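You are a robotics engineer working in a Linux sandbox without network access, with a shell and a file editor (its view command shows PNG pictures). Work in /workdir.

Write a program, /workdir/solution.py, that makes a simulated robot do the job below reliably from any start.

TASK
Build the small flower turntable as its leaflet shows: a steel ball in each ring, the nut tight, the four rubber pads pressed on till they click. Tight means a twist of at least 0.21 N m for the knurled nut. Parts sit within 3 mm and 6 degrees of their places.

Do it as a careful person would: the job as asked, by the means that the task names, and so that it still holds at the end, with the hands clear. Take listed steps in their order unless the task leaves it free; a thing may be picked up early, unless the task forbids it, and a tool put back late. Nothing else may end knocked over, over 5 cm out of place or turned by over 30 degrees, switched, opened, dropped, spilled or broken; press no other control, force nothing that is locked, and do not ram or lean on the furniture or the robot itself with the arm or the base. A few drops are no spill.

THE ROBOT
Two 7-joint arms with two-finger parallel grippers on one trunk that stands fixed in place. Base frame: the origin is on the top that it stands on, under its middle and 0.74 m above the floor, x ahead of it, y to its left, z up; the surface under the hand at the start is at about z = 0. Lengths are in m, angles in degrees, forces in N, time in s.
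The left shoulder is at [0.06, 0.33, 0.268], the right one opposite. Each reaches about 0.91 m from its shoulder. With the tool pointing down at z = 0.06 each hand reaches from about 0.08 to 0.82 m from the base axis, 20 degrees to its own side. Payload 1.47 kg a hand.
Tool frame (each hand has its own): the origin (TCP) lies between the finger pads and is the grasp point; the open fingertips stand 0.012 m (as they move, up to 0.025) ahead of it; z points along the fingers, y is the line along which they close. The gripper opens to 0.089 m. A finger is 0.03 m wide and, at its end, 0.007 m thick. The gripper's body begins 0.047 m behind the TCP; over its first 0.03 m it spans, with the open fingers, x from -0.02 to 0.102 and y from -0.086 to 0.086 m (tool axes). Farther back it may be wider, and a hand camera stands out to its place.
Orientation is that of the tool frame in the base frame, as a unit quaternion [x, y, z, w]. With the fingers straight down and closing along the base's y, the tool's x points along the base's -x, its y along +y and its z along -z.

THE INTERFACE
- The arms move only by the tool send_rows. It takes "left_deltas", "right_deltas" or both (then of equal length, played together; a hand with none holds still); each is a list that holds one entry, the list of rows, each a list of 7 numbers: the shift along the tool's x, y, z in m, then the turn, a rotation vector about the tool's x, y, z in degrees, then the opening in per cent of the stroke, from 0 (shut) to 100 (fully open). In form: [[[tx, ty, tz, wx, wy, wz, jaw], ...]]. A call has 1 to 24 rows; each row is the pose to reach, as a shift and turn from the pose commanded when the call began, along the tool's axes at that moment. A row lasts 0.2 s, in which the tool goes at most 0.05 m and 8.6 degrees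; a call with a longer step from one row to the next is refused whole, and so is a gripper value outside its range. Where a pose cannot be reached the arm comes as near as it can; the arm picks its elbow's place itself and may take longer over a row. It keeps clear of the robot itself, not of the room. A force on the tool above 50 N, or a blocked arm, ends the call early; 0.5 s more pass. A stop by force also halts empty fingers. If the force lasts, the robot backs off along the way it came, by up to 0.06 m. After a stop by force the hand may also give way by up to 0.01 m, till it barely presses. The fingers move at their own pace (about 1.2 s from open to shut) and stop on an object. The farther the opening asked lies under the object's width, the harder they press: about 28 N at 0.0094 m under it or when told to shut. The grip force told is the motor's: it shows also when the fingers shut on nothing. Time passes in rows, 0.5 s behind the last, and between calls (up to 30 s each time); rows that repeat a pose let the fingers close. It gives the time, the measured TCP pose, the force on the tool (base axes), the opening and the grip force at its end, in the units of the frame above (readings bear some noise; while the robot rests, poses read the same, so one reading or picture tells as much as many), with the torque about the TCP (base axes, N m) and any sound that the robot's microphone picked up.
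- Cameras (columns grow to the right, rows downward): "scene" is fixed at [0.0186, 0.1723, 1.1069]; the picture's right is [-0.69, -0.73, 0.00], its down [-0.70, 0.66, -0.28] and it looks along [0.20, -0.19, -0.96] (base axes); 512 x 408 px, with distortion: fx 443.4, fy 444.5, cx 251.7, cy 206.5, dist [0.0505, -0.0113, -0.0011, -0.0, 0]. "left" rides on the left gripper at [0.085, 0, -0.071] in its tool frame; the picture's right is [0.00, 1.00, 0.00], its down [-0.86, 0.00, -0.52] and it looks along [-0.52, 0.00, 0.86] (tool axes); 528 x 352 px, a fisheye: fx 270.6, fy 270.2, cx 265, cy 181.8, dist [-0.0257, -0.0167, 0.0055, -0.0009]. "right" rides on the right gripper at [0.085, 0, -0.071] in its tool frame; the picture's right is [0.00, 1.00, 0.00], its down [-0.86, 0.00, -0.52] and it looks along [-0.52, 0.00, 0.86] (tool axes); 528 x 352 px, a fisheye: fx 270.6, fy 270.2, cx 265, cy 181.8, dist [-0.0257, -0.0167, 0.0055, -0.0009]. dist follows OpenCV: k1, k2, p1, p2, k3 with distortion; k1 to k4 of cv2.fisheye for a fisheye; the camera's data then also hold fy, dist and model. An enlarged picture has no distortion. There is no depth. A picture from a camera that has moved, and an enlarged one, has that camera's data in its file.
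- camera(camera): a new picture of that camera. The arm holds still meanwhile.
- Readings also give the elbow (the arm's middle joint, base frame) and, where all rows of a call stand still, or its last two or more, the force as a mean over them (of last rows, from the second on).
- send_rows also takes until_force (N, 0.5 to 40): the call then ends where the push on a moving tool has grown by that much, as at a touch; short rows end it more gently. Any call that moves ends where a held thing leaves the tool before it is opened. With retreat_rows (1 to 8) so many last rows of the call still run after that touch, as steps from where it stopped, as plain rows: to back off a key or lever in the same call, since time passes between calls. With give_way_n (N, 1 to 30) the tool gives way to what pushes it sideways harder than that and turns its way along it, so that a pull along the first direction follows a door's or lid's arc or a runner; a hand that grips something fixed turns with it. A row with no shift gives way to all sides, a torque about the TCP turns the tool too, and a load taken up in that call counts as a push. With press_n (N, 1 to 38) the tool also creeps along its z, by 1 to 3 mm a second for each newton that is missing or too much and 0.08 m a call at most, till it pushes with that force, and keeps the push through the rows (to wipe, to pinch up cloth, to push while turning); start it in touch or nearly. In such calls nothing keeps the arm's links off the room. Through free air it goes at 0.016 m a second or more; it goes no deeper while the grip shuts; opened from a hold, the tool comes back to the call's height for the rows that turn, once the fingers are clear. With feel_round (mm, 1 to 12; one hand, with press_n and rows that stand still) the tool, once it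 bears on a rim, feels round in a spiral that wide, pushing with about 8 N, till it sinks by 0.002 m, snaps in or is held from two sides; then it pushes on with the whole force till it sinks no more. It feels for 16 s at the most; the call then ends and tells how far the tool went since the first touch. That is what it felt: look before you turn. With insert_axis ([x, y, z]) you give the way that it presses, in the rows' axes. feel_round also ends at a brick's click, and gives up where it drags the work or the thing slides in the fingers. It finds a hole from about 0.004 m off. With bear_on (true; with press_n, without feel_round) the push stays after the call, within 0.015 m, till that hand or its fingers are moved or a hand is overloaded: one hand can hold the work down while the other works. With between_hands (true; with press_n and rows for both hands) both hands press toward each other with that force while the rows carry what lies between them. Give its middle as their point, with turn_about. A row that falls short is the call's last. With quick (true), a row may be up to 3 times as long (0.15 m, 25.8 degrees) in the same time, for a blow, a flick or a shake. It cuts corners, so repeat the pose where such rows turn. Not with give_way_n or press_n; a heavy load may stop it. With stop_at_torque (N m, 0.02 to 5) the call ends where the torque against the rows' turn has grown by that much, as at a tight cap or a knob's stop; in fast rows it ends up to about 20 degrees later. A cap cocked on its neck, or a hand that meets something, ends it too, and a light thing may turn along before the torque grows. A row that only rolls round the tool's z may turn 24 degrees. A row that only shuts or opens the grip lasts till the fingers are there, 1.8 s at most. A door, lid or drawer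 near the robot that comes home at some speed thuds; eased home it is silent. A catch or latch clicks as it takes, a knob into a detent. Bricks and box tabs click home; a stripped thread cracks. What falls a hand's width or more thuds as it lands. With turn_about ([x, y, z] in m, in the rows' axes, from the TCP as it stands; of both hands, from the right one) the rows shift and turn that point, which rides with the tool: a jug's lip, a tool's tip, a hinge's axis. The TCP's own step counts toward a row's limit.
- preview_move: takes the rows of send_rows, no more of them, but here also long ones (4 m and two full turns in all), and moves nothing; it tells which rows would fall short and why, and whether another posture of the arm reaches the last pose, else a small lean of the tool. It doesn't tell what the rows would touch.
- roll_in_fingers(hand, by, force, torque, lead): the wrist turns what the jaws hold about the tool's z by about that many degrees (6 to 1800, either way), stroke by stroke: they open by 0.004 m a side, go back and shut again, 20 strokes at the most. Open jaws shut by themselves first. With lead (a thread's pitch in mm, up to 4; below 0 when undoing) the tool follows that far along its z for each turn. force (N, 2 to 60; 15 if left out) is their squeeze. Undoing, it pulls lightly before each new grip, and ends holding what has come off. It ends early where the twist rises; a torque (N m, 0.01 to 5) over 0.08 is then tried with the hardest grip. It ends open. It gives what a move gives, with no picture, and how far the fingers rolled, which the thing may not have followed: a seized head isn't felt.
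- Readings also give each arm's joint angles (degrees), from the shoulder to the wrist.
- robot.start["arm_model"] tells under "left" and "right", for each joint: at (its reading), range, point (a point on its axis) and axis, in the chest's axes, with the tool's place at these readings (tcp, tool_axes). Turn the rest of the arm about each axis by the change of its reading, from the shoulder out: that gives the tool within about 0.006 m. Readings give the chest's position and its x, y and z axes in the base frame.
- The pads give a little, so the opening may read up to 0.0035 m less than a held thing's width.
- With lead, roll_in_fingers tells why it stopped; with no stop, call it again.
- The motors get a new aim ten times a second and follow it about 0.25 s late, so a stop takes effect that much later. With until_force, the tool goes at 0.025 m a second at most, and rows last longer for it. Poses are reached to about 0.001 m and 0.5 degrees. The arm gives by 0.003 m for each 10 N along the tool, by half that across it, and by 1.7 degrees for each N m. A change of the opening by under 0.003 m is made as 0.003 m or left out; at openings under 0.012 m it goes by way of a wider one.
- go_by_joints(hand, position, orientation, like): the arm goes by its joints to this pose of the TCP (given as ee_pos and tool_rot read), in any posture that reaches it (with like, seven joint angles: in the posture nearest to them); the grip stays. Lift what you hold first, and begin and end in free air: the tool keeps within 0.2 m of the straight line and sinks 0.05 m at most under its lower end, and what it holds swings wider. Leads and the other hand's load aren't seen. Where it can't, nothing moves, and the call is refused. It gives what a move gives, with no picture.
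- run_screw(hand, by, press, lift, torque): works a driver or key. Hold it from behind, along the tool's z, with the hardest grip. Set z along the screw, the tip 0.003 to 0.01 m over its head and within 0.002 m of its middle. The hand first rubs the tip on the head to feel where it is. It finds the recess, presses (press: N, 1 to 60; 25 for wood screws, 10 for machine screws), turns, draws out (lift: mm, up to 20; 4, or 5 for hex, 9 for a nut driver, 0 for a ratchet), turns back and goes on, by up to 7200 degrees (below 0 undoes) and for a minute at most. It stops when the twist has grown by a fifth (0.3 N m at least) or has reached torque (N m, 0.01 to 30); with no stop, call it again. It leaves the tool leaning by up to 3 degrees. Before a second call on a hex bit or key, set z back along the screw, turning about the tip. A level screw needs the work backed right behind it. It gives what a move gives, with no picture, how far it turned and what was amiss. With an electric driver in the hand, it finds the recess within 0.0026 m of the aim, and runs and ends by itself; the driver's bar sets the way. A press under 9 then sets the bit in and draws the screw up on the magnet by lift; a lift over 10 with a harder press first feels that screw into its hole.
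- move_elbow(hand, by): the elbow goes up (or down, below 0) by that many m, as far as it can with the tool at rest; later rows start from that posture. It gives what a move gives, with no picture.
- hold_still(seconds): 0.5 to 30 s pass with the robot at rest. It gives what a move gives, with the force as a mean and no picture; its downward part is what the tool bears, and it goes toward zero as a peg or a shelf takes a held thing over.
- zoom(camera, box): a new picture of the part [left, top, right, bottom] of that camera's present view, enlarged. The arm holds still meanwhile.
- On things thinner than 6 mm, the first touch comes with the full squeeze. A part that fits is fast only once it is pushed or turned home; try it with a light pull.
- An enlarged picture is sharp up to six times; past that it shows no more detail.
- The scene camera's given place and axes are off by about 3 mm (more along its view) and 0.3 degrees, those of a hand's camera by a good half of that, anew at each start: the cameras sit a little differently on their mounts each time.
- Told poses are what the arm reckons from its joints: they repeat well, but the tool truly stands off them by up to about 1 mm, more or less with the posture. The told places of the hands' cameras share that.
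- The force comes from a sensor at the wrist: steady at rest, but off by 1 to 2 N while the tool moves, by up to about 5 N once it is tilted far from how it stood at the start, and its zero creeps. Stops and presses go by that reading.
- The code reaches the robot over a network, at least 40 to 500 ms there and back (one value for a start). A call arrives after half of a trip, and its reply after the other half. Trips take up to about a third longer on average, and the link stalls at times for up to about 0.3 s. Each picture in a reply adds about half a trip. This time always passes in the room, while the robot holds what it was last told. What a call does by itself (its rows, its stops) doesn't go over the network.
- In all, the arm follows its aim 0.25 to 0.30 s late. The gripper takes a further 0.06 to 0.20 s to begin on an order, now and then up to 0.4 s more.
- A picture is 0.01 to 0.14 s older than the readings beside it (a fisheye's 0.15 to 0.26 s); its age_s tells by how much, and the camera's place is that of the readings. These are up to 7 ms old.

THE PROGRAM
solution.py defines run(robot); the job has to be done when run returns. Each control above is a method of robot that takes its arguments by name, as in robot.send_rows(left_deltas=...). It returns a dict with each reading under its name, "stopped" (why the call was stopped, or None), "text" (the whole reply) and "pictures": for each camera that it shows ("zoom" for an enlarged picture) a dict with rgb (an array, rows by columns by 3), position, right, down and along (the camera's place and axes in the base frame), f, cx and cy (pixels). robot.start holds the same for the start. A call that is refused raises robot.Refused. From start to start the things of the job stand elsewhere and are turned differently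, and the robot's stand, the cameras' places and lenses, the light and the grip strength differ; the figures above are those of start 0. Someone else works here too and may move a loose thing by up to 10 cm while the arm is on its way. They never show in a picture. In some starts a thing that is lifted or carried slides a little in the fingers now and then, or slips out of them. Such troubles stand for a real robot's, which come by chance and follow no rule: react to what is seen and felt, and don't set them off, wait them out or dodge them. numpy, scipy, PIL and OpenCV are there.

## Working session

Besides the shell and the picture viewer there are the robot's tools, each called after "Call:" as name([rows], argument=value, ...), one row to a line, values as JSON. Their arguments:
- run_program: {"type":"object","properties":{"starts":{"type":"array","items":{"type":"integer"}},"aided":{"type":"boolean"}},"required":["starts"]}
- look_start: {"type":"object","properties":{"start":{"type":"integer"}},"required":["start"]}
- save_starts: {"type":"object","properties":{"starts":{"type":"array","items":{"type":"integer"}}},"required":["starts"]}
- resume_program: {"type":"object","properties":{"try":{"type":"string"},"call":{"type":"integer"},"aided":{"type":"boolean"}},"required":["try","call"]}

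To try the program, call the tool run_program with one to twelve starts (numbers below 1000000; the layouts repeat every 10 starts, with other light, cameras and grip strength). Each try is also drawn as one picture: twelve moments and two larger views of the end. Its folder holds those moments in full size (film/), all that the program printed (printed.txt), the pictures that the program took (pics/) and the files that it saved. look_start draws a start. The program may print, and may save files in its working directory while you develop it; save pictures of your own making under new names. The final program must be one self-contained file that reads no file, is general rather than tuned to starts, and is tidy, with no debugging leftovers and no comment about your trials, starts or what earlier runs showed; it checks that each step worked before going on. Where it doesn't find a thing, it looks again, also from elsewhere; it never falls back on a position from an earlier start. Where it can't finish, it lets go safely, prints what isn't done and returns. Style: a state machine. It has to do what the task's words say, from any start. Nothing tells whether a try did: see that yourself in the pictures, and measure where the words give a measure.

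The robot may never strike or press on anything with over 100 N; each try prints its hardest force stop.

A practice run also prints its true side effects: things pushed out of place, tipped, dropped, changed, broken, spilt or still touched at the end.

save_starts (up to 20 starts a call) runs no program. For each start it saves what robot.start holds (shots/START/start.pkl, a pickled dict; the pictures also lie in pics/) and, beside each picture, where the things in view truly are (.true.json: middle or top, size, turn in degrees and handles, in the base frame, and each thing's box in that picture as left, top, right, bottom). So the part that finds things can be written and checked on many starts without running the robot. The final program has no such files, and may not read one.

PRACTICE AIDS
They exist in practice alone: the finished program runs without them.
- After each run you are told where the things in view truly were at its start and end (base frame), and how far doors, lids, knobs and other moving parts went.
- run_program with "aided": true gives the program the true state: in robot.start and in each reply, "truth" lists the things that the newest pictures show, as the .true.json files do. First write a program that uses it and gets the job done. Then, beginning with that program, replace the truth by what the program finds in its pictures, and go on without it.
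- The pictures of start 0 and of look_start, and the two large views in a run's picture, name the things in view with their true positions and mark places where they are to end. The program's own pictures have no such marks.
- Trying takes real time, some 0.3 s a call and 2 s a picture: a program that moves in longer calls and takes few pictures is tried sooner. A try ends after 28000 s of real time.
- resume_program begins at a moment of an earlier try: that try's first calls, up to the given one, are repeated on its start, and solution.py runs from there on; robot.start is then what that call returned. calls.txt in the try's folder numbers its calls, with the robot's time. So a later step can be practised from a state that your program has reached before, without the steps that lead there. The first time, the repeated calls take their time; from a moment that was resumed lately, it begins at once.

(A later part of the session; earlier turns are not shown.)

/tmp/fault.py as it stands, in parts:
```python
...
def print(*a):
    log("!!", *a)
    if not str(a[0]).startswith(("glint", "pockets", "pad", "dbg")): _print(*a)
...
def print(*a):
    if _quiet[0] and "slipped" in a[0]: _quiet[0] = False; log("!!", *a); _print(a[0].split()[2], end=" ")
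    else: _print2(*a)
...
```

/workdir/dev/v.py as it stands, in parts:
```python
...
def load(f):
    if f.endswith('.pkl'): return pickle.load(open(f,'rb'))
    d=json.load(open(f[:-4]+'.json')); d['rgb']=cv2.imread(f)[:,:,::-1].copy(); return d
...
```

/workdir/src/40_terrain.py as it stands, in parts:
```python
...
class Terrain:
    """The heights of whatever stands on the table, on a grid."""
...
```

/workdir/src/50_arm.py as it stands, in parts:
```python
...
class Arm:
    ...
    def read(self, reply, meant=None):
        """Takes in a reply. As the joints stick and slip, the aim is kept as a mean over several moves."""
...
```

Call:
resume_program(try="044_start59", call=402)

```text
start 59: the program ran to its end; ended at 1407 s after 234 calls; force stops 10, the hardest at 393 N; side effects: pressed on wallx+ with the arm or base; picture: runs/053_start59/film.png
truly, at the start (base frame, m): green spindle base middle [0.247, 0.072, 0.035], turned -91.0 degrees; brass bush middle [0.385, -0.069, 0.015], turned -122.0 degrees; ball cage middle [0.149, -0.12, 0.005], turned -96.0 degrees; steel ball middle [0.306, -0.273, 0.019], turned -127.0 degrees; steel ball middle [0.34, -0.298, 0.019], turned -127.0 degrees; steel ball middle [0.373, -0.323, 0.019], turned -127.0 degrees; steel ball middle [0.407, -0.348, 0.019], turned -127.0 degrees; steel ball middle [0.281, -0.306, 0.019], turned -127.0 degrees; steel ball middle [0.315, -0.332, 0.019], turned -127.0 degrees; steel ball middle [0.348, -0.357, 0.019], turned -127.0 degrees; steel ball middle [0.382, -0.382, 0.019], turned -127.0 degrees; plywood disc middle [0.248, 0.289, 0.012], turned -93.0 degrees; thick washer middle [0.339, -0.114, 0.004], turned -80.0 degrees; knurled nut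 middle [0.428, -0.181, 0.006], turned -93.0 degrees; rubber pad middle [0.408, 0.205, 0.013], turned -67.0 degrees; rubber pad middle [0.439, 0.28, 0.013], turned -116.0 degrees
truly, at the end (base frame, m): green spindle base middle [0.246, 0.071, 0.035], turned -91.0 degrees; ball cage middle [0.246, 0.072, 0.025], turned -105.0 degrees; plywood disc middle [0.245, 0.072, 0.047], turned -152.0 degrees; thick washer middle [0.246, 0.072, 0.053], turned 74.0 degrees; knurled nut middle [0.246, 0.071, 0.063], turned -71.0 degrees; rubber pad middle [0.308, 0.052, 0.061], turned -96.0 degrees; rubber pad middle [0.226, 0.008, 0.061], turned -176.0 degrees; rubber pad middle [0.264, 0.135, 0.061], turned -148.0 degrees; rubber pad middle [0.559, 0.401, 0.012], turned -114.0 degrees; potted bay middle [0.294, -0.547, 0.253], turned 0.0 degrees; bay pot middle [0.3, -0.558, 0.138], turned 0.0 degrees
APPROACH: the left arm didn't get through: stopped in row 16 (left hand): the force on the tool passed its limit at 50 N (the readings are from after the stop); the commanded pose is now the measured one.
APPROACH: the left arm didn't get through: stopped in row 20 (left hand): the force on the tool passed its limit at 50 N (the readings are from after the stop); the commanded pose is now the measured one.
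APPROACH: the left arm didn't get through: stopped in row 15 (left hand): the force on the tool passed its limit at 50 N (the readings are from after the stop); the commanded pose is now the measured one.
APPROACH: the left arm didn't get through: stopped in row 15 (left hand): the force on the tool passed its limit at 50 N (the readings are from after the stop); the commanded pose is now the measured one.
APPROACH: the left arm didn't get through: stopped in row 18 (left hand): the force on the tool passed its limit at 60 N (the readings are from after the stop); the commanded pose is now the measured one.
INSPECT: the left arm didn't get through: out of reach.
APPROACH: the left arm didn't get through: stopped in row 17 (left hand): the force on the tool passed its limit at 50 N (the readings are from after the stop); the commanded pose is now the measured one.
APPROACH: the left arm didn't get through: stopped in row 18 (left hand): the force on the tool passed its limit at 62 N (the readings are from after the stop); the commanded pose is now the measured one.
INSPECT: the left arm didn't get through: out of reach.
APPROACH: the left arm didn't get through: stopped in row 17 (left hand): the force on the tool passed its limit at 50 N (the readings are from after the stop); the commanded pose is now the measured one.
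APPROACH: the left arm didn't get through: stopped in row 9 (left hand): the force on the tool passed its limit at 50 N (the readings are from after the stop); the commanded pose is now the measured one.
INSPECT: the left arm didn't get through: stopped in row 5 (left hand): the force on the tool passed its limit at 393 N (the readings are from after the stop); the commanded pose is now the measured one.
Not done: pad (1 to go), pressing the pads home.
```

View /workdir/runs/053_start59/film.png

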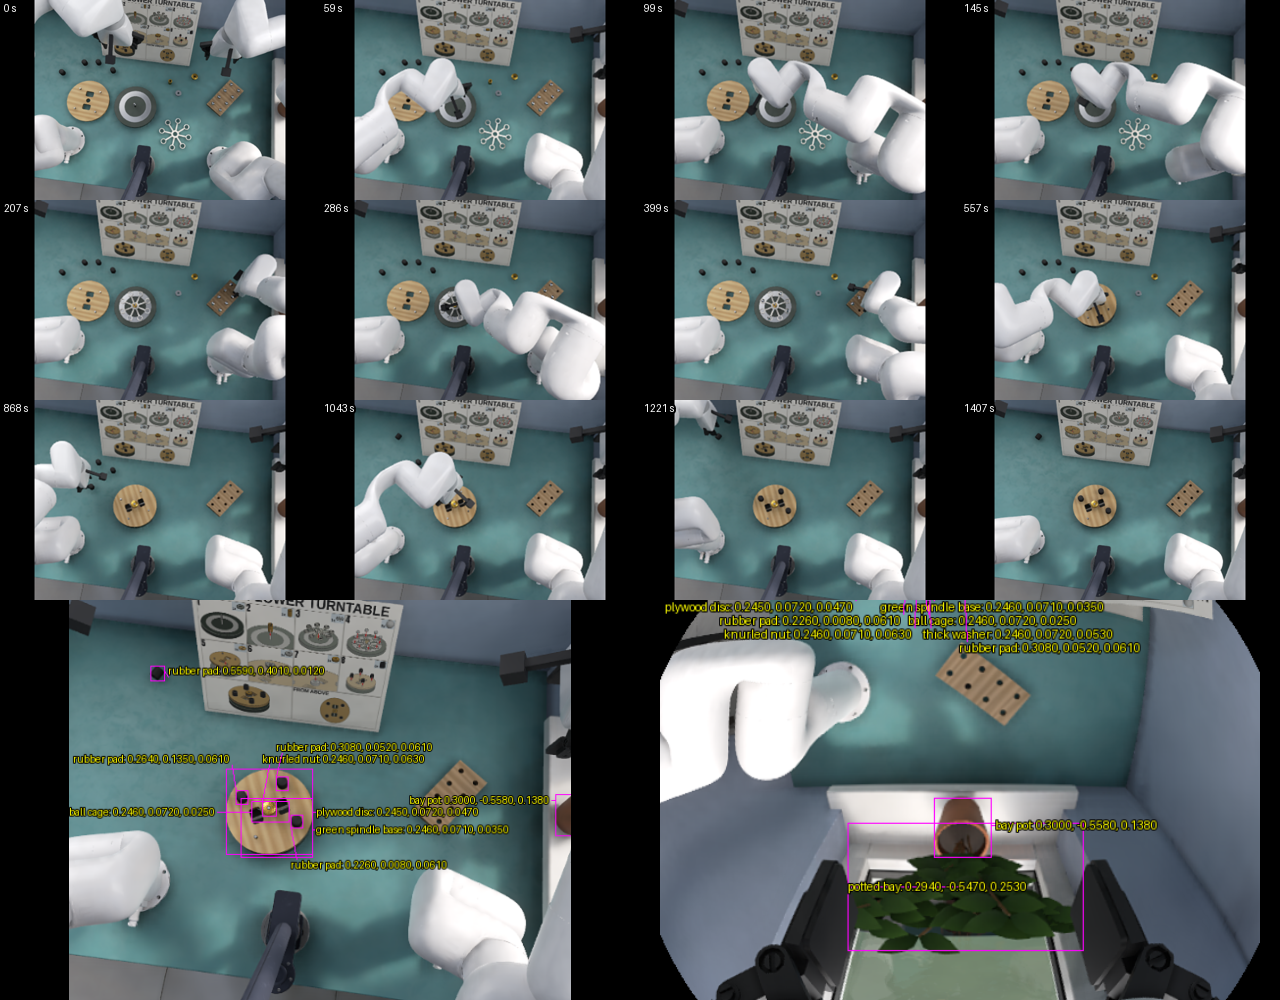

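```bash
cd /workdir; grep -v "score 0.[0-4]" runs/053_start59/log.txt | sed -n '/== calibrate/,$p' | grep -n -E "^==|^!!|pad score|passed" | cut -c1-170 | head -150; cat src/40_terrain.py
```

```text
1:== calibrate pad t=910.9
2:== inspect pad t=910.9
5:== approach pad t=938.8
7:    fit#6 pad score 1.00 at [329.   199.24   2.69] moved [-0.3  -0.86  2.69] yaw 0.0 tilt 0.0
8:    fit#7 pad score 1.00 at [328.63 198.52  25.84] moved [-0.37 -0.71 -1.85] yaw 0.0 tilt 180.0
9:== approach pad t=942.8
13:    fit#8 pad score 1.00 at [329.52 198.73  25.88] moved [0.89 0.2  0.88] yaw 0.0 tilt 180.0
14:    fit#9 pad score 0.95 at [328.98 198.41   2.7 ] moved [-0.55 -0.32  1.82] yaw 0.0 tilt 0.0
15:== pick pad t=954.7
21:== set_down pad t=964.4
27:== inspect pad t=979.7
31:== approach pad t=985.8
32:   990.6 l send_ n=20  p=[564.8 388.9 216.9] gap=35.5 F=[-1.1, 0.0, 0.9] sw=-74 q4,7=[82, -10] out=0.506 stopped in row 16 (left hand): the force on the tool passed it
33:!! APPROACH: the left arm didn't get through: stopped in row 16 (left hand): the force on the tool passed its limit at 50 N (the readings are from after the stop); the
34:== recover pad t=990.6
35:== calibrate pad t=990.6
36:== inspect pad t=990.6
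40:== approach pad t=996.3
42:    fit#20 pad score 1.00 at [428.18 344.11   0.19] moved [-0.02 -0.09  0.19] yaw 0.0 tilt 0.0
43:    fit#21 pad score 0.61 at [428.34 343.68  22.96] moved [ 0.15 -0.43 -2.23] yaw 0.0 tilt 180.0
44:== pick pad t=1001.3
51:== mount pad t=1012.5
56:    fit#22 pad score 0.53 at [262.62 134.44  89.57] moved [ 0.83 -0.56 -0.06] yaw -45.0 tilt 0.2
57:    fit#23 pad score 0.53 at [262.13 135.18  89.14] moved [0.34 0.18 1.51] yaw -45.0 tilt 0.2
58:    fit#24 pad score 0.53 at [261.99 135.47  88.84] moved [0.19 0.47 3.22] yaw -45.0 tilt 0.2
65:== inspect pad t=1028.2
69:    fit#29 pad score 1.00 at [261.56 135.83  47.82] moved [-0.12  0.77 -0.99] yaw 0.0 tilt 0.0
70:== press pad t=1031.6
75:== inspect pad t=1040.9
78:    fit#34 pad score 1.00 at [264.62 135.71  47.45] moved [ 0.2   0.88 -1.36] yaw 0.0 tilt 0.0
79:== approach pad t=1043.2
81:    fit#38 pad score 1.00 at [407.34 205.09   0.17] moved [ 0.14 -0.31  0.17] yaw 0.0 tilt 0.0
82:    fit#39 pad score 0.59 at [407.34 204.59  23.  ] moved [ 0.   -0.5  -2.17] yaw 0.0 tilt 180.0
83:== pick pad t=1047.7
90:== mount pad t=1058.8
93:    fit#40 pad score 0.57 at [308.31  51.95  89.84] moved [ 0.88 -0.58 -0.06] yaw -30.3 tilt 0.2
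101:== inspect pad t=1072.6
104:    fit#47 pad score 1.00 at [264.88 135.75  47.48] moved [ 0.17  0.84 -1.33] yaw 0.0 tilt 0.0
105:    fit#50 pad score 1.00 at [307.54  52.43  47.78] moved [ 0.66  0.8  -1.03] yaw 0.0 tilt 0.0
106:== press pad t=1074.9
111:== inspect pad t=1084.1
114:    fit#52 pad score 1.00 at [266.06 135.79  47.72] moved [ 0.35  0.95 -1.09] yaw 0.0 tilt 0.0
115:    fit#55 pad score 1.00 at [308.13  51.76  47.33] moved [ 0.93  0.53 -1.48] yaw 0.0 tilt 0.0
116:== approach pad t=1086.3
118:    fit#56 pad score 1.00 at [438.45 280.26  -0.12] moved [-0.25  0.46 -0.12] yaw 0.0 tilt 0.0
119:    fit#57 pad score 0.61 at [438.61 279.85  22.6 ] moved [ 0.16 -0.41 -2.28] yaw 0.0 tilt 180.0
120:== pick pad t=1091.1
127:== mount pad t=1102.2
132:    fit#58 pad score 0.50 at [223.58   9.77  89.78] moved [ 0.3   0.2  -0.01] yaw -60.2 tilt 0.1
133:    fit#59 pad score 0.50 at [223.19   9.91  89.78] moved [-0.09  0.34  1.99] yaw -60.2 tilt 0.1
134:    fit#60 pad score 0.50 at [223.26  10.1   89.43] moved [-0.02  0.53  3.64] yaw -60.2 tilt 0.1
141:== inspect pad t=1118.5
144:    fit#65 pad score 1.00 at [265.82 135.21  47.45] moved [ 0.54  0.77 -1.36] yaw 0.0 tilt 0.0
145:    fit#67 pad score 1.00 at [223.91   9.49  47.8 ] moved [-0.    0.4  -1.01] yaw 0.0 tilt 0.0
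146:    fit#68 pad score 1.00 at [308.03  51.28  47.06] moved [ 0.76  0.2  -1.75] yaw 0.0 tilt 0.0
147:== press pad t=1120.7
152:== inspect pad t=1130.0
155:    fit#70 pad score 1.00 at [263.64 135.88  47.37] moved [ 0.2   0.84 -1.44] yaw 0.0 tilt 0.0
156:    fit#72 pad score 1.00 at [226.15   8.56  47.06] moved [ 0.36  0.04 -1.75] yaw 0.0 tilt 0.0
157:    fit#73 pad score 1.00 at [308.64  53.52  47.13] moved [ 0.76  0.55 -1.68] yaw 0.0 tilt 0.0
158:== approach pad t=1132.2
159:  1137.8 l send_ n=24  p=[569.1 394.5 217.7] gap=36.0 F=[-0.5, 1.1, 1.6] sw=-35 q4,7=[80, -17] out=0.467 stopped in row 20 (left hand): the force on the tool passed i
160:!! APPROACH: the left arm didn't get through: stopped in row 20 (left hand): the force on the tool passed its limit at 50 N (the readings are from after the stop); th
161:== recover pad t=1137.8
162:== calibrate pad t=1137.8
163:== inspect pad t=1137.8
166:    fit#75 pad score 1.00 at [263.24 136.26  47.39] moved [ 0.04  0.9  -1.42] yaw 0.0 tilt 0.0
167:    fit#77 pad score 1.00 at [225.63   8.87  47.03] moved [-0.2   0.11 -1.78] yaw 0.0 tilt 0.0
168:    fit#78 pad score 1.00 at [308.17  53.86  46.64] moved [ 0.36  0.48 -2.17] yaw 0.0 tilt 0.0
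169:== approach pad t=1142.0
170:  1146.7 l send_ n=19  p=[561.6 385.5 216.6] gap=36.0 F=[-0.6, 0.8, 0.5] sw=-36 q4,7=[84, -17] out=0.465 stopped in row 15 (left hand): the force on the tool passed i
171:!! APPROACH: the left arm didn't get through: stopped in row 15 (left hand): the force on the tool passed its limit at 50 N (the readings are from after the stop); th
172:== recover pad t=1146.7
173:== calibrate pad t=1146.7
174:== inspect pad t=1146.7
177:    fit#80 pad score 1.00 at [263.11 136.05  47.64] moved [ 0.02  1.1  -1.17] yaw 0.0 tilt 0.0
178:    fit#82 pad score 1.00 at [225.52   8.43  47.41] moved [-0.24  0.1  -1.4 ] yaw 0.0 tilt 0.0
179:    fit#83 pad score 1.00 at [308.15  53.52  46.93] moved [ 0.42  0.55 -1.88] yaw 0.0 tilt 0.0
180:== approach pad t=1150.9
181:  1155.5 l send_ n=19  p=[561.8 385.7 217.1] gap=36.0 F=[-1.4, 0.5, 0.8] sw=-37 q4,7=[83, -16] out=0.465 stopped in row 15 (left hand): the force on the tool passed i
182:!! APPROACH: the left arm didn't get through: stopped in row 15 (left hand): the force on the tool passed its limit at 50 N (the readings are from after the stop); th
183:== recover pad t=1155.5
184:== survey pad t=1155.5
204:== calibrate pad t=1183.6
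205:== inspect pad t=1183.6
208:    fit#85 pad score 1.00 at [264.23 135.64  47.75] moved [ 0.63  0.73 -1.06] yaw 0.0 tilt 0.0
209:    fit#87 pad score 1.00 at [226.66   8.15  47.34] moved [ 0.42 -0.15 -1.47] yaw 0.0 tilt 0.0
210:    fit#88 pad score 1.00 at [309.25  53.08  47.62] moved [ 1.03  0.16 -1.19] yaw 0.0 tilt 0.0
211:== approach pad t=1211.2
213:    fit#99 pad score 1.00 at [547.24 406.66  12.24] moved [0.33 0.18 0.24] yaw -24.5 tilt 90.0
214:    fit#115 pad score 1.00 at [547.24 406.58  12.37] moved [ 0.7   0.02 -1.1 ] yaw -204.4 tilt 90.0
215:== approach pad t=1217.1
217:  1225.5 l send_ n=22  p=[556.5 387.2 157.7] gap=36.0 F=[-1.5, 0.3, 0.0] sw=-9 q4,7=[106, -36] out=0.434 stopped in row 18 (left hand): the force on the tool passed i
218:!! APPROACH: the left arm didn't get through: stopped in row 18 (left hand): the force on the tool passed its limit at 60 N (the readings are from after the stop); th
219:== recover pad t=1225.5
220:== calibrate pad t=1225.5
221:== inspect pad t=1225.5
223:!! INSPECT: the left arm didn't get through: out of reach.
224:== recover pad t=1229.5
225:== calibrate pad t=1229.5
226:== inspect pad t=1229.5
230:    fit#117 pad score 1.00 at [263.44 136.34  47.54] moved [ 0.13  0.99 -1.27] yaw 0.0 tilt 0.0
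231:    fit#119 pad score 1.00 at [225.85   8.91  47.1 ] moved [ 0.28  0.04 -1.71] yaw 0.0 tilt 0.0
232:    fit#120 pad score 1.00 at [308.45  53.87  46.99] moved [ 0.76  0.63 -1.82] yaw 0.0 tilt 0.0
233:== approach pad t=1232.1
234:  1236.9 l send_ n=20  p=[564.7 393.1 217.5] gap=36.0 F=[-2.6, 1.2, 3.1] sw=-49 q4,7=[83, -18] out=0.478 stopped in row 17 (left hand): the force on the tool passed i
235:!! APPROACH: the left arm didn't get through: stopped in row 17 (left hand): the force on the tool passed its limit at 50 N (the readings are from after the stop); th
236:== recover pad t=1236.9
237:== survey pad t=1236.9
258:== calibrate pad t=1266.6
259:== inspect pad t=1266.6
262:    fit#122 pad score 1.00 at [263.46 135.6   47.4 ] moved [ 0.69  0.53 -1.41] yaw 0.0 tilt 0.0
263:    fit#124 pad score 1.00 at [225.97   8.32  46.96] moved [ 0.21 -0.06 -1.85] yaw 0.0 tilt 0.0
264:    fit#125 pad score 1.00 at [308.41  53.18  47.27] moved [ 0.78 -0.04 -1.54] yaw 0.0 tilt 0.0
265:== approach pad t=1295.3
267:    fit#136 pad score 1.00 at [546.91 406.88  12.01] moved [-0.    0.5   0.01] yaw -24.4 tilt 90.0
268:    fit#152 pad score 1.00 at [546.91 406.77  12.18] moved [ 0.65  0.34 -1.5 ] yaw -204.3 tilt 90.0
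269:== approach pad t=1301.2
271:  1309.5 l send_ n=22  p=[555.4 385.1 157. ] gap=36.4 F=[-3.1, -0.8, -0.8] sw=-10 q4,7=[107, -36] out=0.434 stopped in row 18 (left hand): the force on the tool passe
272:!! APPROACH: the left arm didn't get through: stopped in row 18 (left hand): the force on the tool passed its limit at 62 N (the readings are from after the stop); th
273:== recover pad t=1309.5
274:== calibrate pad t=1309.5
275:== inspect pad t=1309.5
277:!! INSPECT: the left arm didn't get through: out of reach.
278:== recover pad t=1313.6
279:== calibrate pad t=1313.6
280:== inspect pad t=1313.6
284:    fit#154 pad score 1.00 at [262.6  135.72  47.7 ] moved [ 0.35  0.97 -1.11] yaw 0.0 tilt 0.0
285:    fit#156 pad score 1.00 at [225.67   8.16  47.61] moved [ 0.2   0.19 -1.2 ] yaw 0.0 tilt 0.0
286:    fit#157 pad score 1.00 at [308.03  53.52  47.27] moved [ 0.79  0.55 -1.54] yaw 0.0 tilt 0.0
287:== approach pad t=1316.1
288:  1320.9 l send_ n=20  p=[561.3 390.6 217. ] gap=36.4 F=[-1.5, 0.7, 0.8] sw=-49 q4,7=[84, -19] out=0.477 stopped in row 17 (left hand): the force on the tool passed i
289:!! APPROACH: the left arm didn't get through: stopped in row 17 (left hand): the force on the tool passed its limit at 50 N (the readings are from after the stop); th
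290:== recover pad t=1320.9
291:== survey pad t=1320.9
312:== calibrate pad t=1351.9
313:== inspect pad t=1351.9
316:    fit#159 pad score 1.00 at [263.96 135.65  47.53] moved [ 0.61  0.58 -1.28] yaw 0.0 tilt 0.0
317:    fit#161 pad score 1.00 at [226.48   8.31  47.07] moved [ 0.29 -0.1  -1.74] yaw 0.0 tilt 0.0
318:    fit#162 pad score 1.00 at [308.97  53.2   47.38] moved [ 0.87  0.05 -1.43] yaw 0.0 tilt 0.0
319:== approach pad t=1379.2
321:    fit#173 pad score 0.97 at [547.1  406.86  11.76] moved [ 0.19  0.47 -0.24] yaw -24.2 tilt 90.0
322:    fit#189 pad score 1.00 at [547.1  406.86  11.76] moved [ 1.75 -0.82 -0.07] yaw -204.2 tilt 90.0
323:== approach pad t=1385.8
325:  1392.8 l send_ n=9  p=[573.6 396.8 100. ] gap=35.5 F=[-0.8, 0.7, 2.7] sw=-8 q4,7=[96, -21] out=0.442 stopped in row 9 (left hand): the force on the tool passed its 
326:!! APPROACH: the left arm didn't get through: stopped in row 9 (left hand): the force on the tool passed its limit at 50 N (the readings are from after the stop); the
327:== recover pad t=1392.8
330:== calibrate pad t=1395.7
331:== inspect pad t=1395.7
332:  1398.4 l send_ n=18  p=[491.7 440.7 239.5] gap=43.7 F=[-1.8, -1.0, 2.9] sw=17 q4,7=[80, -29] out=0.414 stopped in row 5 (left hand): the force on the tool passed it
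# ---------------------------------------------------------------- the hand's bulk and what is in its way

CAMERA = Pose(vec(0.085, 0, -0.071), turn(y=-31.2) @ turn(z=90))
STROKE = 0.089
POSTS = [(0.0, 0.0, 0.065), (0.06, 0.33, 0.077), (0.06, -0.33, 0.077)]      # the robot's own: x, y, radius
SILL = 0.05         # how far something may stand out from a wall


def fingertip(gap):
    """How far the fingertips stand ahead of the TCP at this opening."""
    return np.sqrt(0.055 ** 2 - (0.0355 - (STROKE - gap) / 2) ** 2) - 0.0305


def finger_boxes(gap):
    """Boxes (low corner, high corner) round the fingers in the tool frame, the two ends first."""
    tip = fingertip(gap)
    steps = [(0.0075, tip - 0.012, tip), (0.014, tip - 0.03, tip - 0.012), (0.042, -0.047, tip - 0.03)]
    boxes = []
    for thickness, back, front in steps:
        boxes.append((vec(-0.015, gap / 2, back), vec(0.015, gap / 2 + thickness, front)))
        boxes.append((vec(-0.015, -gap / 2 - thickness, back), vec(0.015, -gap / 2, front)))
    return boxes


def box_surface(low, high, pitch):
    grid = np.stack(np.meshgrid(*(np.linspace(a, b, int((b - a) / pitch) + 2) for a, b in zip(low, high))), -1)
    return grid[(np.isclose(grid, low) | np.isclose(grid, high)).any(-1)]


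@lru_cache(maxsize=None)
def hand_points(gap):
    """Points on the fingers and points on the rest of the hand and wrist, in the tool frame."""
    body = [((-0.02, -0.07, -0.077), (0.02, 0.07, -0.047), 0.008),
            ((0.02, -0.03, -0.1), (0.102, 0.03, -0.047), 0.008),
            ((-0.04, -0.06, -0.16), (0.04, 0.06, -0.077), 0.02),
            ((-0.05, -0.05, -0.33), (0.05, 0.05, -0.16), 0.03)]
    return (np.concatenate([box_surface(*box, 0.006) for box in finger_boxes(gap)]),
            np.concatenate([box_surface(*box) for box in body]))


def finger_ends(gap):
    return np.concatenate([box_surface(*box, 0.004) for box in finger_boxes(gap)[:2]])


def lowest_finger(pose, gap):
    return (pose @ np.concatenate([corners(*box) for box in finger_boxes(gap)[:2]]))[:, 2].min()


@dataclass
class Room:
    heights: np.ndarray = 0.0
    walls: tuple = (-0.8, 0.8)      # the y of the right and of the left one

    def leeway(self, points, *shoulders):
        """How far the points keep from the robot's posts, from these shoulders on them and from the side walls."""
        gaps = [norm(points[:, :2] - (x, y)) - radius for x, y, radius in POSTS]
        gaps += [norm((points - shoulder)[:, :2]) - 0.12 * ramp(points[:, 2], -0.1, 0.22) for shoulder in shoulders]
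        return np.concatenate(gaps + [points[:, 1] - self.walls[0] - SILL, self.walls[1] - SILL - points[:, 1]]).min()


class Terrain:
    """The heights of whatever stands on the table, on a grid."""
    CELL = 0.002
    XS, YS = np.arange(-0.2, 0.9, CELL), np.arange(-0.8, 0.8, CELL)

    def __init__(self, things, room=Room()):
        self.room = room
        heights = np.zeros((len(self.XS), len(self.YS)), np.float32)
        pieces = [thing.pose @ piece for thing in things for piece in thing.shape.pieces]
        pieces += [ring_points(0.065, 0.02, 32) + (x, y, 0) for x, y, _ in POSTS]
        for piece in sorted(pieces, key=lambda points: points[:, 2].max()):
            hull = cv2.convexHull(np.stack(self.cells(piece)[::-1], -1).astype(np.int32))
            cv2.fillConvexPoly(heights, hull, float(piece[:, 2].max()))
        self.widened = {0: np.maximum(heights, np.float32(room.heights))}

    def cells(self, points):
        return tuple(np.round((points[..., k] - axis[0]) / self.CELL).astype(int).clip(0, len(axis) - 1)
                     for k, axis in enumerate((self.XS, self.YS)))

    def heights(self, margin=0):
        """The grid with everything widened by margin."""
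        if margin not in self.widened:
            size = 2 * round(margin / self.CELL) + 1
            brush = cv2.getStructuringElement(cv2.MORPH_ELLIPSE, (size, size))
            self.widened[margin] = cv2.dilate(self.widened[0], brush)
        return self.widened[margin]

    def under(self, points, margin=0):
        return self.heights(margin)[self.cells(points)]

    def clearance(self, points, margin=0):
        return (points[:, 2] - self.under(points, margin)).min()

    def hidden(self, points, eye):
        """The share of the points that can't be seen from eye."""
        sights = np.linspace(points, eye, 60)[1:30]
        return (self.under(sights) > sights[..., 2] + 0.002).any(0).mean()

    def crowding(self, pose, gap, shoulder, give=0.0):
        """A price for the lack of room round the hand; the fingertips may reach give into what is under them."""
        fingers, body = (pose @ points for points in hand_points(round(gap, 3)))
        leeway = self.room.leeway(np.r_[fingers, body] + UP * 0.05, shoulder)
        for margin, price in ((0, np.inf), (0.002, 40), (0.004, 12), (0.008, 4), (0.014, 2), (0.024, 1)):
            if (leeway < max(2 * margin, 0.004) or self.clearance(fingers, margin) < -give
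                    or self.clearance(body, margin) < margin / 2):
                return price
        return 0


def table_chroma(pictures):
    views = [picture.top_view(np.arange(0.12, 0.5, 0.005), np.arange(-0.42, 0.42, 0.005), 0.0) for picture in pictures]
    return np.median(np.concatenate([chroma(rgb[seen]) for rgb, seen in views]), 0)


def map_room(pictures, things):
    """Where the table ends, a wall is taken to stand; ahead it leans back as steeply as the leaflet does."""
    table = Terrain(things).heights(0.02) > 0
    for picture in pictures:
        rgb, seen = picture.top_view(Terrain.XS, Terrain.YS, 0.0)
        table |= seen & (colour_map("table", cv2.blur(rgb, (3, 3)), picture.table) > 0.5)
    table = cv2.morphologyEx(table.astype(np.uint8), cv2.MORPH_OPEN, np.ones((5, 5), np.uint8))
    table = cv2.morphologyEx(table, cv2.MORPH_CLOSE, np.ones((25, 25), np.uint8))
    beyond = np.logical_or.accumulate((table == 0) & (Terrain.XS[:, None] > 0.2))
    heights = (1.6 * Terrain.CELL * np.cumsum(beyond, 0)).clip(0, 0.3)
    beside = beyond[np.searchsorted(Terrain.XS, 0.3)] & (abs(Terrain.YS) > 0.42)
    heights[:, beside] = 0.04
    edges = Terrain.YS[beside]
    return Room(heights, (edges[edges < 0].max(initial=-0.8), edges[edges > 0].min(initial=0.8)))
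```

```bash
cd /workdir; sed -n '/== pick pad t=954/,/== recover pad t=990/p' runs/053_start59/log.txt | cut -c1-200; sed -n '/== approach pad t=1385/,$p' runs/053_start59/log.txt | cut -c1-220; grep -n "walls" runs/053_start59/log.txt; cd runs/053_start59; python3 - <<'P'
import cv2,glob
im=cv2.imread('terrain.png'); print(im.shape)
fs=sorted(glob.glob('pics/*_left.png'),key=lambda f:int(f.split('/')[1].split('_')[0])); print(fs[:12])
print(sorted(glob.glob('film/*'))[:20])
P
```

```text
== pick pad t=954.7
   956.6 l send_ n=3  p=[329.7 198.7  56.8] gap=36.0 F=[-0.9, 0.1, 1.3] sw=-78 q4,7=[149, 29] out=0.419  
   960.7 l send_ n=17 {'until_force': 3.0} p=[330.2 198.6  28.5] gap=36.0 F=[-1.1, 0.4, 1.7] sw=-76 q4,7=[149, 32] out=0.438 stopped in row 17 (left hand): TOUCH; the commanded pose now lies on the ro
   961.6 l send_ n=1  p=[330.1 198.9  37.1] gap=36.0 F=[-0.8, 0.1, 1.0] sw=-77 q4,7=[149, 31] out=0.432  
   963.2 l send_ n=1  p=[330.3 199.   37.1] gap=22.1 F=[-0.6, 0.3, 1.1] sw=-77 q4,7=[149, 31] out=0.432  
   964.4 l send_ n=2  p=[329.8 199.   52.6] gap=22.1 F=[-1.0, 0.2, 0.8] sw=-77 q4,7=[149, 29] out=0.421  
== set_down pad t=964.4
   971.0 l send_ n=24  p=[537.3 404.6 103.4] gap=22.1 F=[-1.1, 0.3, 1.0] sw=-58 q4,7=[143, -145] out=0.465  
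   973.4 l send_ n=5  p=[537.8 408.   46. ] gap=21.6 F=[-1.0, 0.4, 1.0] sw=-62 q4,7=[141, -163] out=0.510  
   976.6 l send_ n=14 {'until_force': 3.0} p=[537.9 408.   26.3] gap=21.6 F=[-1.4, 0.7, 1.7] sw=-60 q4,7=[140, -167] out=0.521 stopped in row 12 (left hand): TOUCH; the commanded pose now lies on the 
   978.0 l send_ n=1  p=[538.  408.   26.3] gap=35.5 F=[-1.1, 0.5, 1.0] sw=-60 q4,7=[140, -167] out=0.521  
   979.7 l send_ n=5  p=[537.4 407.9  76.7] gap=35.5 F=[-1.0, 0.4, 0.8] sw=-62 q4,7=[142, -156] out=0.490  
== inspect pad t=979.7
   981.1 l go_by n=0  p=[537.4 408.1  76.2] gap=35.5 F=[-1.1, 0.2, 0.9] sw=-24 q4,7=[143, -154] out=0.471  
   985.8 l send_ n=19  p=[244.7  71.4 210.3] gap=35.5 F=[-0.7, 0.2, 1.0] sw=-41 q4,7=[146, -62] out=0.400  
    fit#10 disc score 0.97 at [245.43  70.95  36.83] moved [ 0.04 -0.35  0.02] yaw 30.4 tilt 0.0
    fit#11 pad score 0.18 at [262.24 135.11  48.73] moved [ 0.23  0.28 -0.08] yaw 0.0 tilt 0.0
    fit#12 pad score 0.10 at [180.78  86.47  48.76] moved [-0.77 -1.06 -0.05] yaw 0.0 tilt 0.0
    fit#13 pad score 0.07 at [227.97   6.13  48.74] moved [-0.87 -0.94 -0.07] yaw 0.0 tilt 0.0
    fit#14 pad score 0.06 at [309.99  55.45  48.91] moved [0.68 1.09 0.1 ] yaw 0.0 tilt 0.0
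== approach pad t=985.8
   990.6 l send_ n=20  p=[564.8 388.9 216.9] gap=35.5 F=[-1.1, 0.0, 0.9] sw=-74 q4,7=[82, -10] out=0.506 stopped in row 16 (left hand): the force on the tool passed its limit at 50 N (the reading 
!! APPROACH: the left arm didn't get through: stopped in row 16 (left hand): the force on the tool passed its limit at 50 N (the readings are from after the stop); the commanded pose is now the measur
== recover pad t=990.6
== approach pad t=1385.8
  1390.0 l go_by n=0  p=[555.1 397.7  94.1] gap=35.5 F=[-1.2, 0.7, 0.7] sw=-24 q4,7=[120, -56] out=0.459  
  1392.8 l send_ n=9  p=[573.6 396.8 100. ] gap=35.5 F=[-0.8, 0.7, 2.7] sw=-8 q4,7=[96, -21] out=0.442 stopped in row 9 (left hand): the force on the tool passed its limit at 50 N (the readings 
!! APPROACH: the left arm didn't get through: stopped in row 9 (left hand): the force on the tool passed its limit at 50 N (the readings are from after the stop); the commanded pose is now the measured one.
== recover pad t=1392.8
  1394.2 l send_ n=1  p=[572.7 396.7  98.1] gap=43.7 F=[-1.4, 0.7, 0.9] sw=-8 q4,7=[95, -21] out=0.442  
  1395.7 l send_ n=4  p=[567.3 397.3 134.9] gap=43.7 F=[-6.8, 0.8, -6.2] sw=-8 q4,7=[93, -22] out=0.441  
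== calibrate pad t=1395.7
== inspect pad t=1395.7
  1398.4 l send_ n=18  p=[491.7 440.7 239.5] gap=43.7 F=[-1.8, -1.0, 2.9] sw=17 q4,7=[80, -29] out=0.414 stopped in row 5 (left hand): the force on the tool passed its limit at 393 N (the reading 
!! INSPECT: the left arm didn't get through: stopped in row 5 (left hand): the force on the tool passed its limit at 393 N (the readings are from after the stop); the commanded pose is now the measured one.
== recover pad t=1398.4
  1401.1 l go_by n=0  p=[491.7 440.7 239.6] gap=43.7 F=[-1.2, 0.5, 1.1] sw=-23 q4,7=[79, -23] out=0.451  
  1404.8 l send_ n=14  p=[330.4 218.9 399.1] gap=43.7 F=[-1.2, -0.4, 1.1] sw=-14 q4,7=[119, -49] out=0.422  
  1406.8 l go_by n=0  p=[299.7 330.6 520.3] gap=43.7 F=[-1.4, 0.4, 0.6] sw=-20 q4,7=[95, -96] out=0.399  
!! Not done: pad (1 to go), pressing the pads home.
21:    walls (np.float64(-0.5459999999999998), np.float64(0.6600000000000013))
258:    walls (np.float64(-0.5479999999999998), np.float64(0.6560000000000012))
339:    walls (np.float64(-0.5459999999999998), np.float64(0.6560000000000012))
420:    walls (np.float64(-0.5459999999999998), np.float64(0.6560000000000012))
(550, 800, 3)
['pics/452_left.png', 'pics/468_left.png', 'pics/470_left.png', 'pics/472_left.png', 'pics/605_left.png', 'pics/607_left.png', 'pics/609_left.png', 'pics/640_left.png', 'pics/642_left.png', 'pics/644_left.png', 'pics/675_left.png', 'pics/677_left.png']
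['film/00_0s.png', 'film/01_59s.png', 'film/02_99s.png', 'film/03_145s.png', 'film/04_207s.png', 'film/05_286s.png', 'film/06_399s.png', 'film/07_557s.png', 'film/08_868s.png', 'film/09_1043s.png', 'film/10_1221s.png', 'film/11_1407s.png']
```

View /workdir/runs/053_start59/terrain.png

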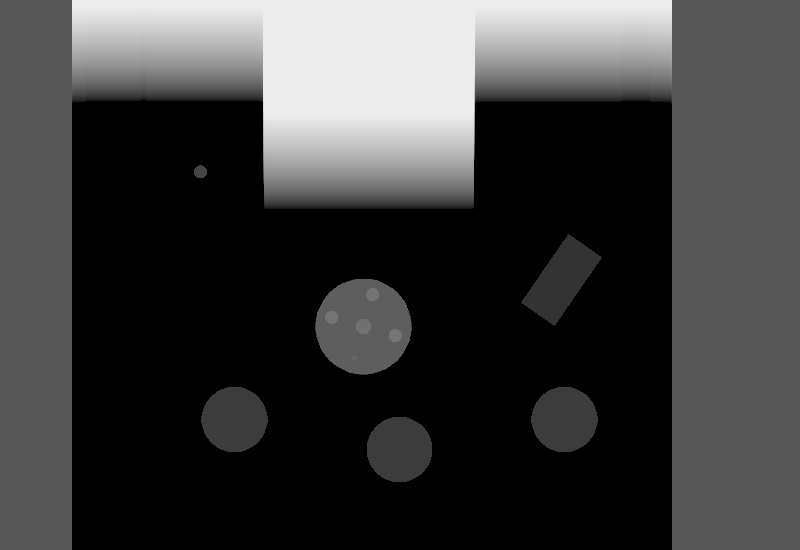

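```bash
cd /workdir; cat > /tmp/t.py <<'P'
exec(open('/workdir/dev/v.py').read())
rows={}
for run in sorted(glob.glob('runs/04[03]_*')+glob.glob('runs/05[01]_*')):
    fs=sorted(glob.glob(run+'/survey*.pkl'))
    if not fs: continue
    d=pickle.load(open(fs[0],'rb')); h=d['heights']
    cols=(Terrain.YS>d['walls'][0])&(Terrain.YS<d['walls'][1])
    ends=Terrain.XS[(h[:,cols]>0).argmax(0)]
    rows.setdefault(int(run[-1]),[]).append((run[5:],np.quantile(ends,[0.1,0.5,0.6,0.75,0.9,1]),np.array(d['walls']),max(p[0] for n,p,R in d['loose'])))
for k in sorted(rows):
    for r in rows[k]: print(*r[:3],'%.3f'%r[3])
P
python3 /tmp/t.py; python3 - <<'P'
import pickle,numpy as np
np.set_printoptions(precision=3,suppress=True)
d=pickle.load(open('/workdir/shots/0/start.pkl','rb'))
m=d['arm_model']['left']; print(np.array(m['point'])+d['chest position']); print(np.array(m['axis'])); print(np.array(m['tcp'])+d['chest position'])
P
```

```text
040_start40 [0.468 0.694 0.694 0.696 0.696 0.698] [-0.498  0.706] 0.538
043_start50 [0.468 0.696 0.696 0.698 0.698 0.698] [-0.494  0.708] 0.538
050_start60 [0.468 0.69  0.692 0.696 0.696 0.698] [-0.492  0.704] 0.538
051_start70 [0.472 0.696 0.696 0.7   0.7   0.7  ] [-0.496  0.71 ] 0.540
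040_start41 [0.454 0.698 0.698 0.698 0.7   0.7  ] [-0.606  0.606] 0.436
043_start51 [0.452 0.692 0.692 0.692 0.692 0.694] [-0.596  0.604] 0.435
050_start61 [0.454 0.688 0.688 0.694 0.694 0.696] [-0.596  0.604] 0.432
051_start71 [0.456 0.7   0.7   0.702 0.702 0.752] [-0.598  0.61 ] 0.436
040_start42 [0.524 0.742 0.744 0.744 0.746 0.748] [-0.646  0.556] 0.532
043_start52 [0.522 0.742 0.742 0.744 0.746 0.746] [-0.64   0.558] 0.534
050_start62 [0.522 0.742 0.742 0.742 0.744 0.744] [-0.642  0.556] 0.531
051_start72 [0.526 0.742 0.742 0.744 0.748 0.75 ] [-0.654  0.556] 0.534
040_start43 [0.446 0.692 0.698 0.698 0.7   0.7  ] [-0.546  0.658] 0.525
043_start53 [0.444 0.694 0.694 0.696 0.696 0.696] [-0.548  0.654] 0.525
050_start63 [0.442 0.694 0.694 0.696 0.696 0.696] [-0.548  0.656] 0.522
051_start73 [0.444 0.696 0.696 0.696 0.698 0.698] [-0.542  0.664] 0.519
040_start44 [0.508 0.744 0.746 0.748 0.748 0.764] [-0.638  0.558] 0.468
043_start54 [0.508 0.744 0.744 0.746 0.746 0.746] [-0.644  0.558] 0.468
050_start64 [0.506 0.744 0.744 0.744 0.746 0.748] [-0.648  0.558] 0.467
051_start74 [0.508 0.742 0.742 0.746 0.748 0.748] [-0.642  0.556] 0.468
040_start45 [0.512 0.744 0.746 0.746 0.746 0.746] [-0.646  0.554] 0.498
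043_start55 [0.514 0.746 0.746 0.752 0.754 0.754] [-0.648  0.554] 0.498
050_start65 [0.51  0.744 0.744 0.746 0.748 0.75 ] [-0.648  0.556] 0.498
051_start75 [0.514 0.748 0.748 0.75  0.75  0.752] [-0.646  0.558] 0.503
040_start46 [0.51  0.744 0.744 0.748 0.748 0.75 ] [-0.644  0.558] 0.520
043_start56 [0.51  0.74  0.74  0.748 0.75  0.752] [-0.642  0.556] 0.522
050_start66 [0.508 0.742 0.742 0.744 0.744 0.746] [-0.646  0.556] 0.518
051_start76 [0.51  0.744 0.744 0.748 0.748 0.75 ] [-0.646  0.552] 0.519
040_start47 [0.508 0.744 0.748 0.75  0.752 0.754] [-0.646  0.558] 0.518
043_start57 [0.506 0.744 0.744 0.746 0.746 0.748] [-0.648  0.556] 0.514
051_start77 [0.508 0.746 0.746 0.748 0.748 0.748] [-0.646  0.552] 0.516
040_start48 [0.474 0.692 0.692 0.694 0.696 0.696] [-0.494  0.702] 0.488
043_start58 [0.472 0.694 0.694 0.7   0.7   0.702] [-0.498  0.706] 0.486
050_start68 [0.474 0.696 0.696 0.698 0.698 0.698] [-0.496  0.702] 0.488
051_start78 [0.478 0.692 0.694 0.7   0.702 0.704] [-0.498  0.704] 0.491
040_start49 [0.482 0.692 0.692 0.696 0.698 0.7  ] [-0.548  0.65 ] 0.435
043_start59 [0.482 0.694 0.696 0.698 0.7   0.702] [-0.548  0.654] 0.435
050_start69 [0.484 0.696 0.696 0.7   0.702 0.702] [-0.546  0.658] 0.440
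051_start79 [0.482 0.694 0.694 0.694 0.696 0.696] [-0.544  0.656] 0.438
[[ 0.06   0.33   0.268]
 [ 0.06   0.33   0.268]
 [-0.004  0.428  0.537]
 [ 0.036  0.4    0.557]
 [ 0.31   0.183  0.589]
 [ 0.31   0.183  0.589]
 [ 0.368  0.134  0.491]]
[[ 0.     0.    -1.   ]
 [ 0.838  0.545  0.   ]
 [ 0.217 -0.335 -0.917]
 [ 0.624  0.77  -0.133]
 [-0.76   0.637  0.129]
 [ 0.643  0.766 -0.001]
 [ 0.001 -0.     1.   ]]
[0.368 0.134 0.342]
```

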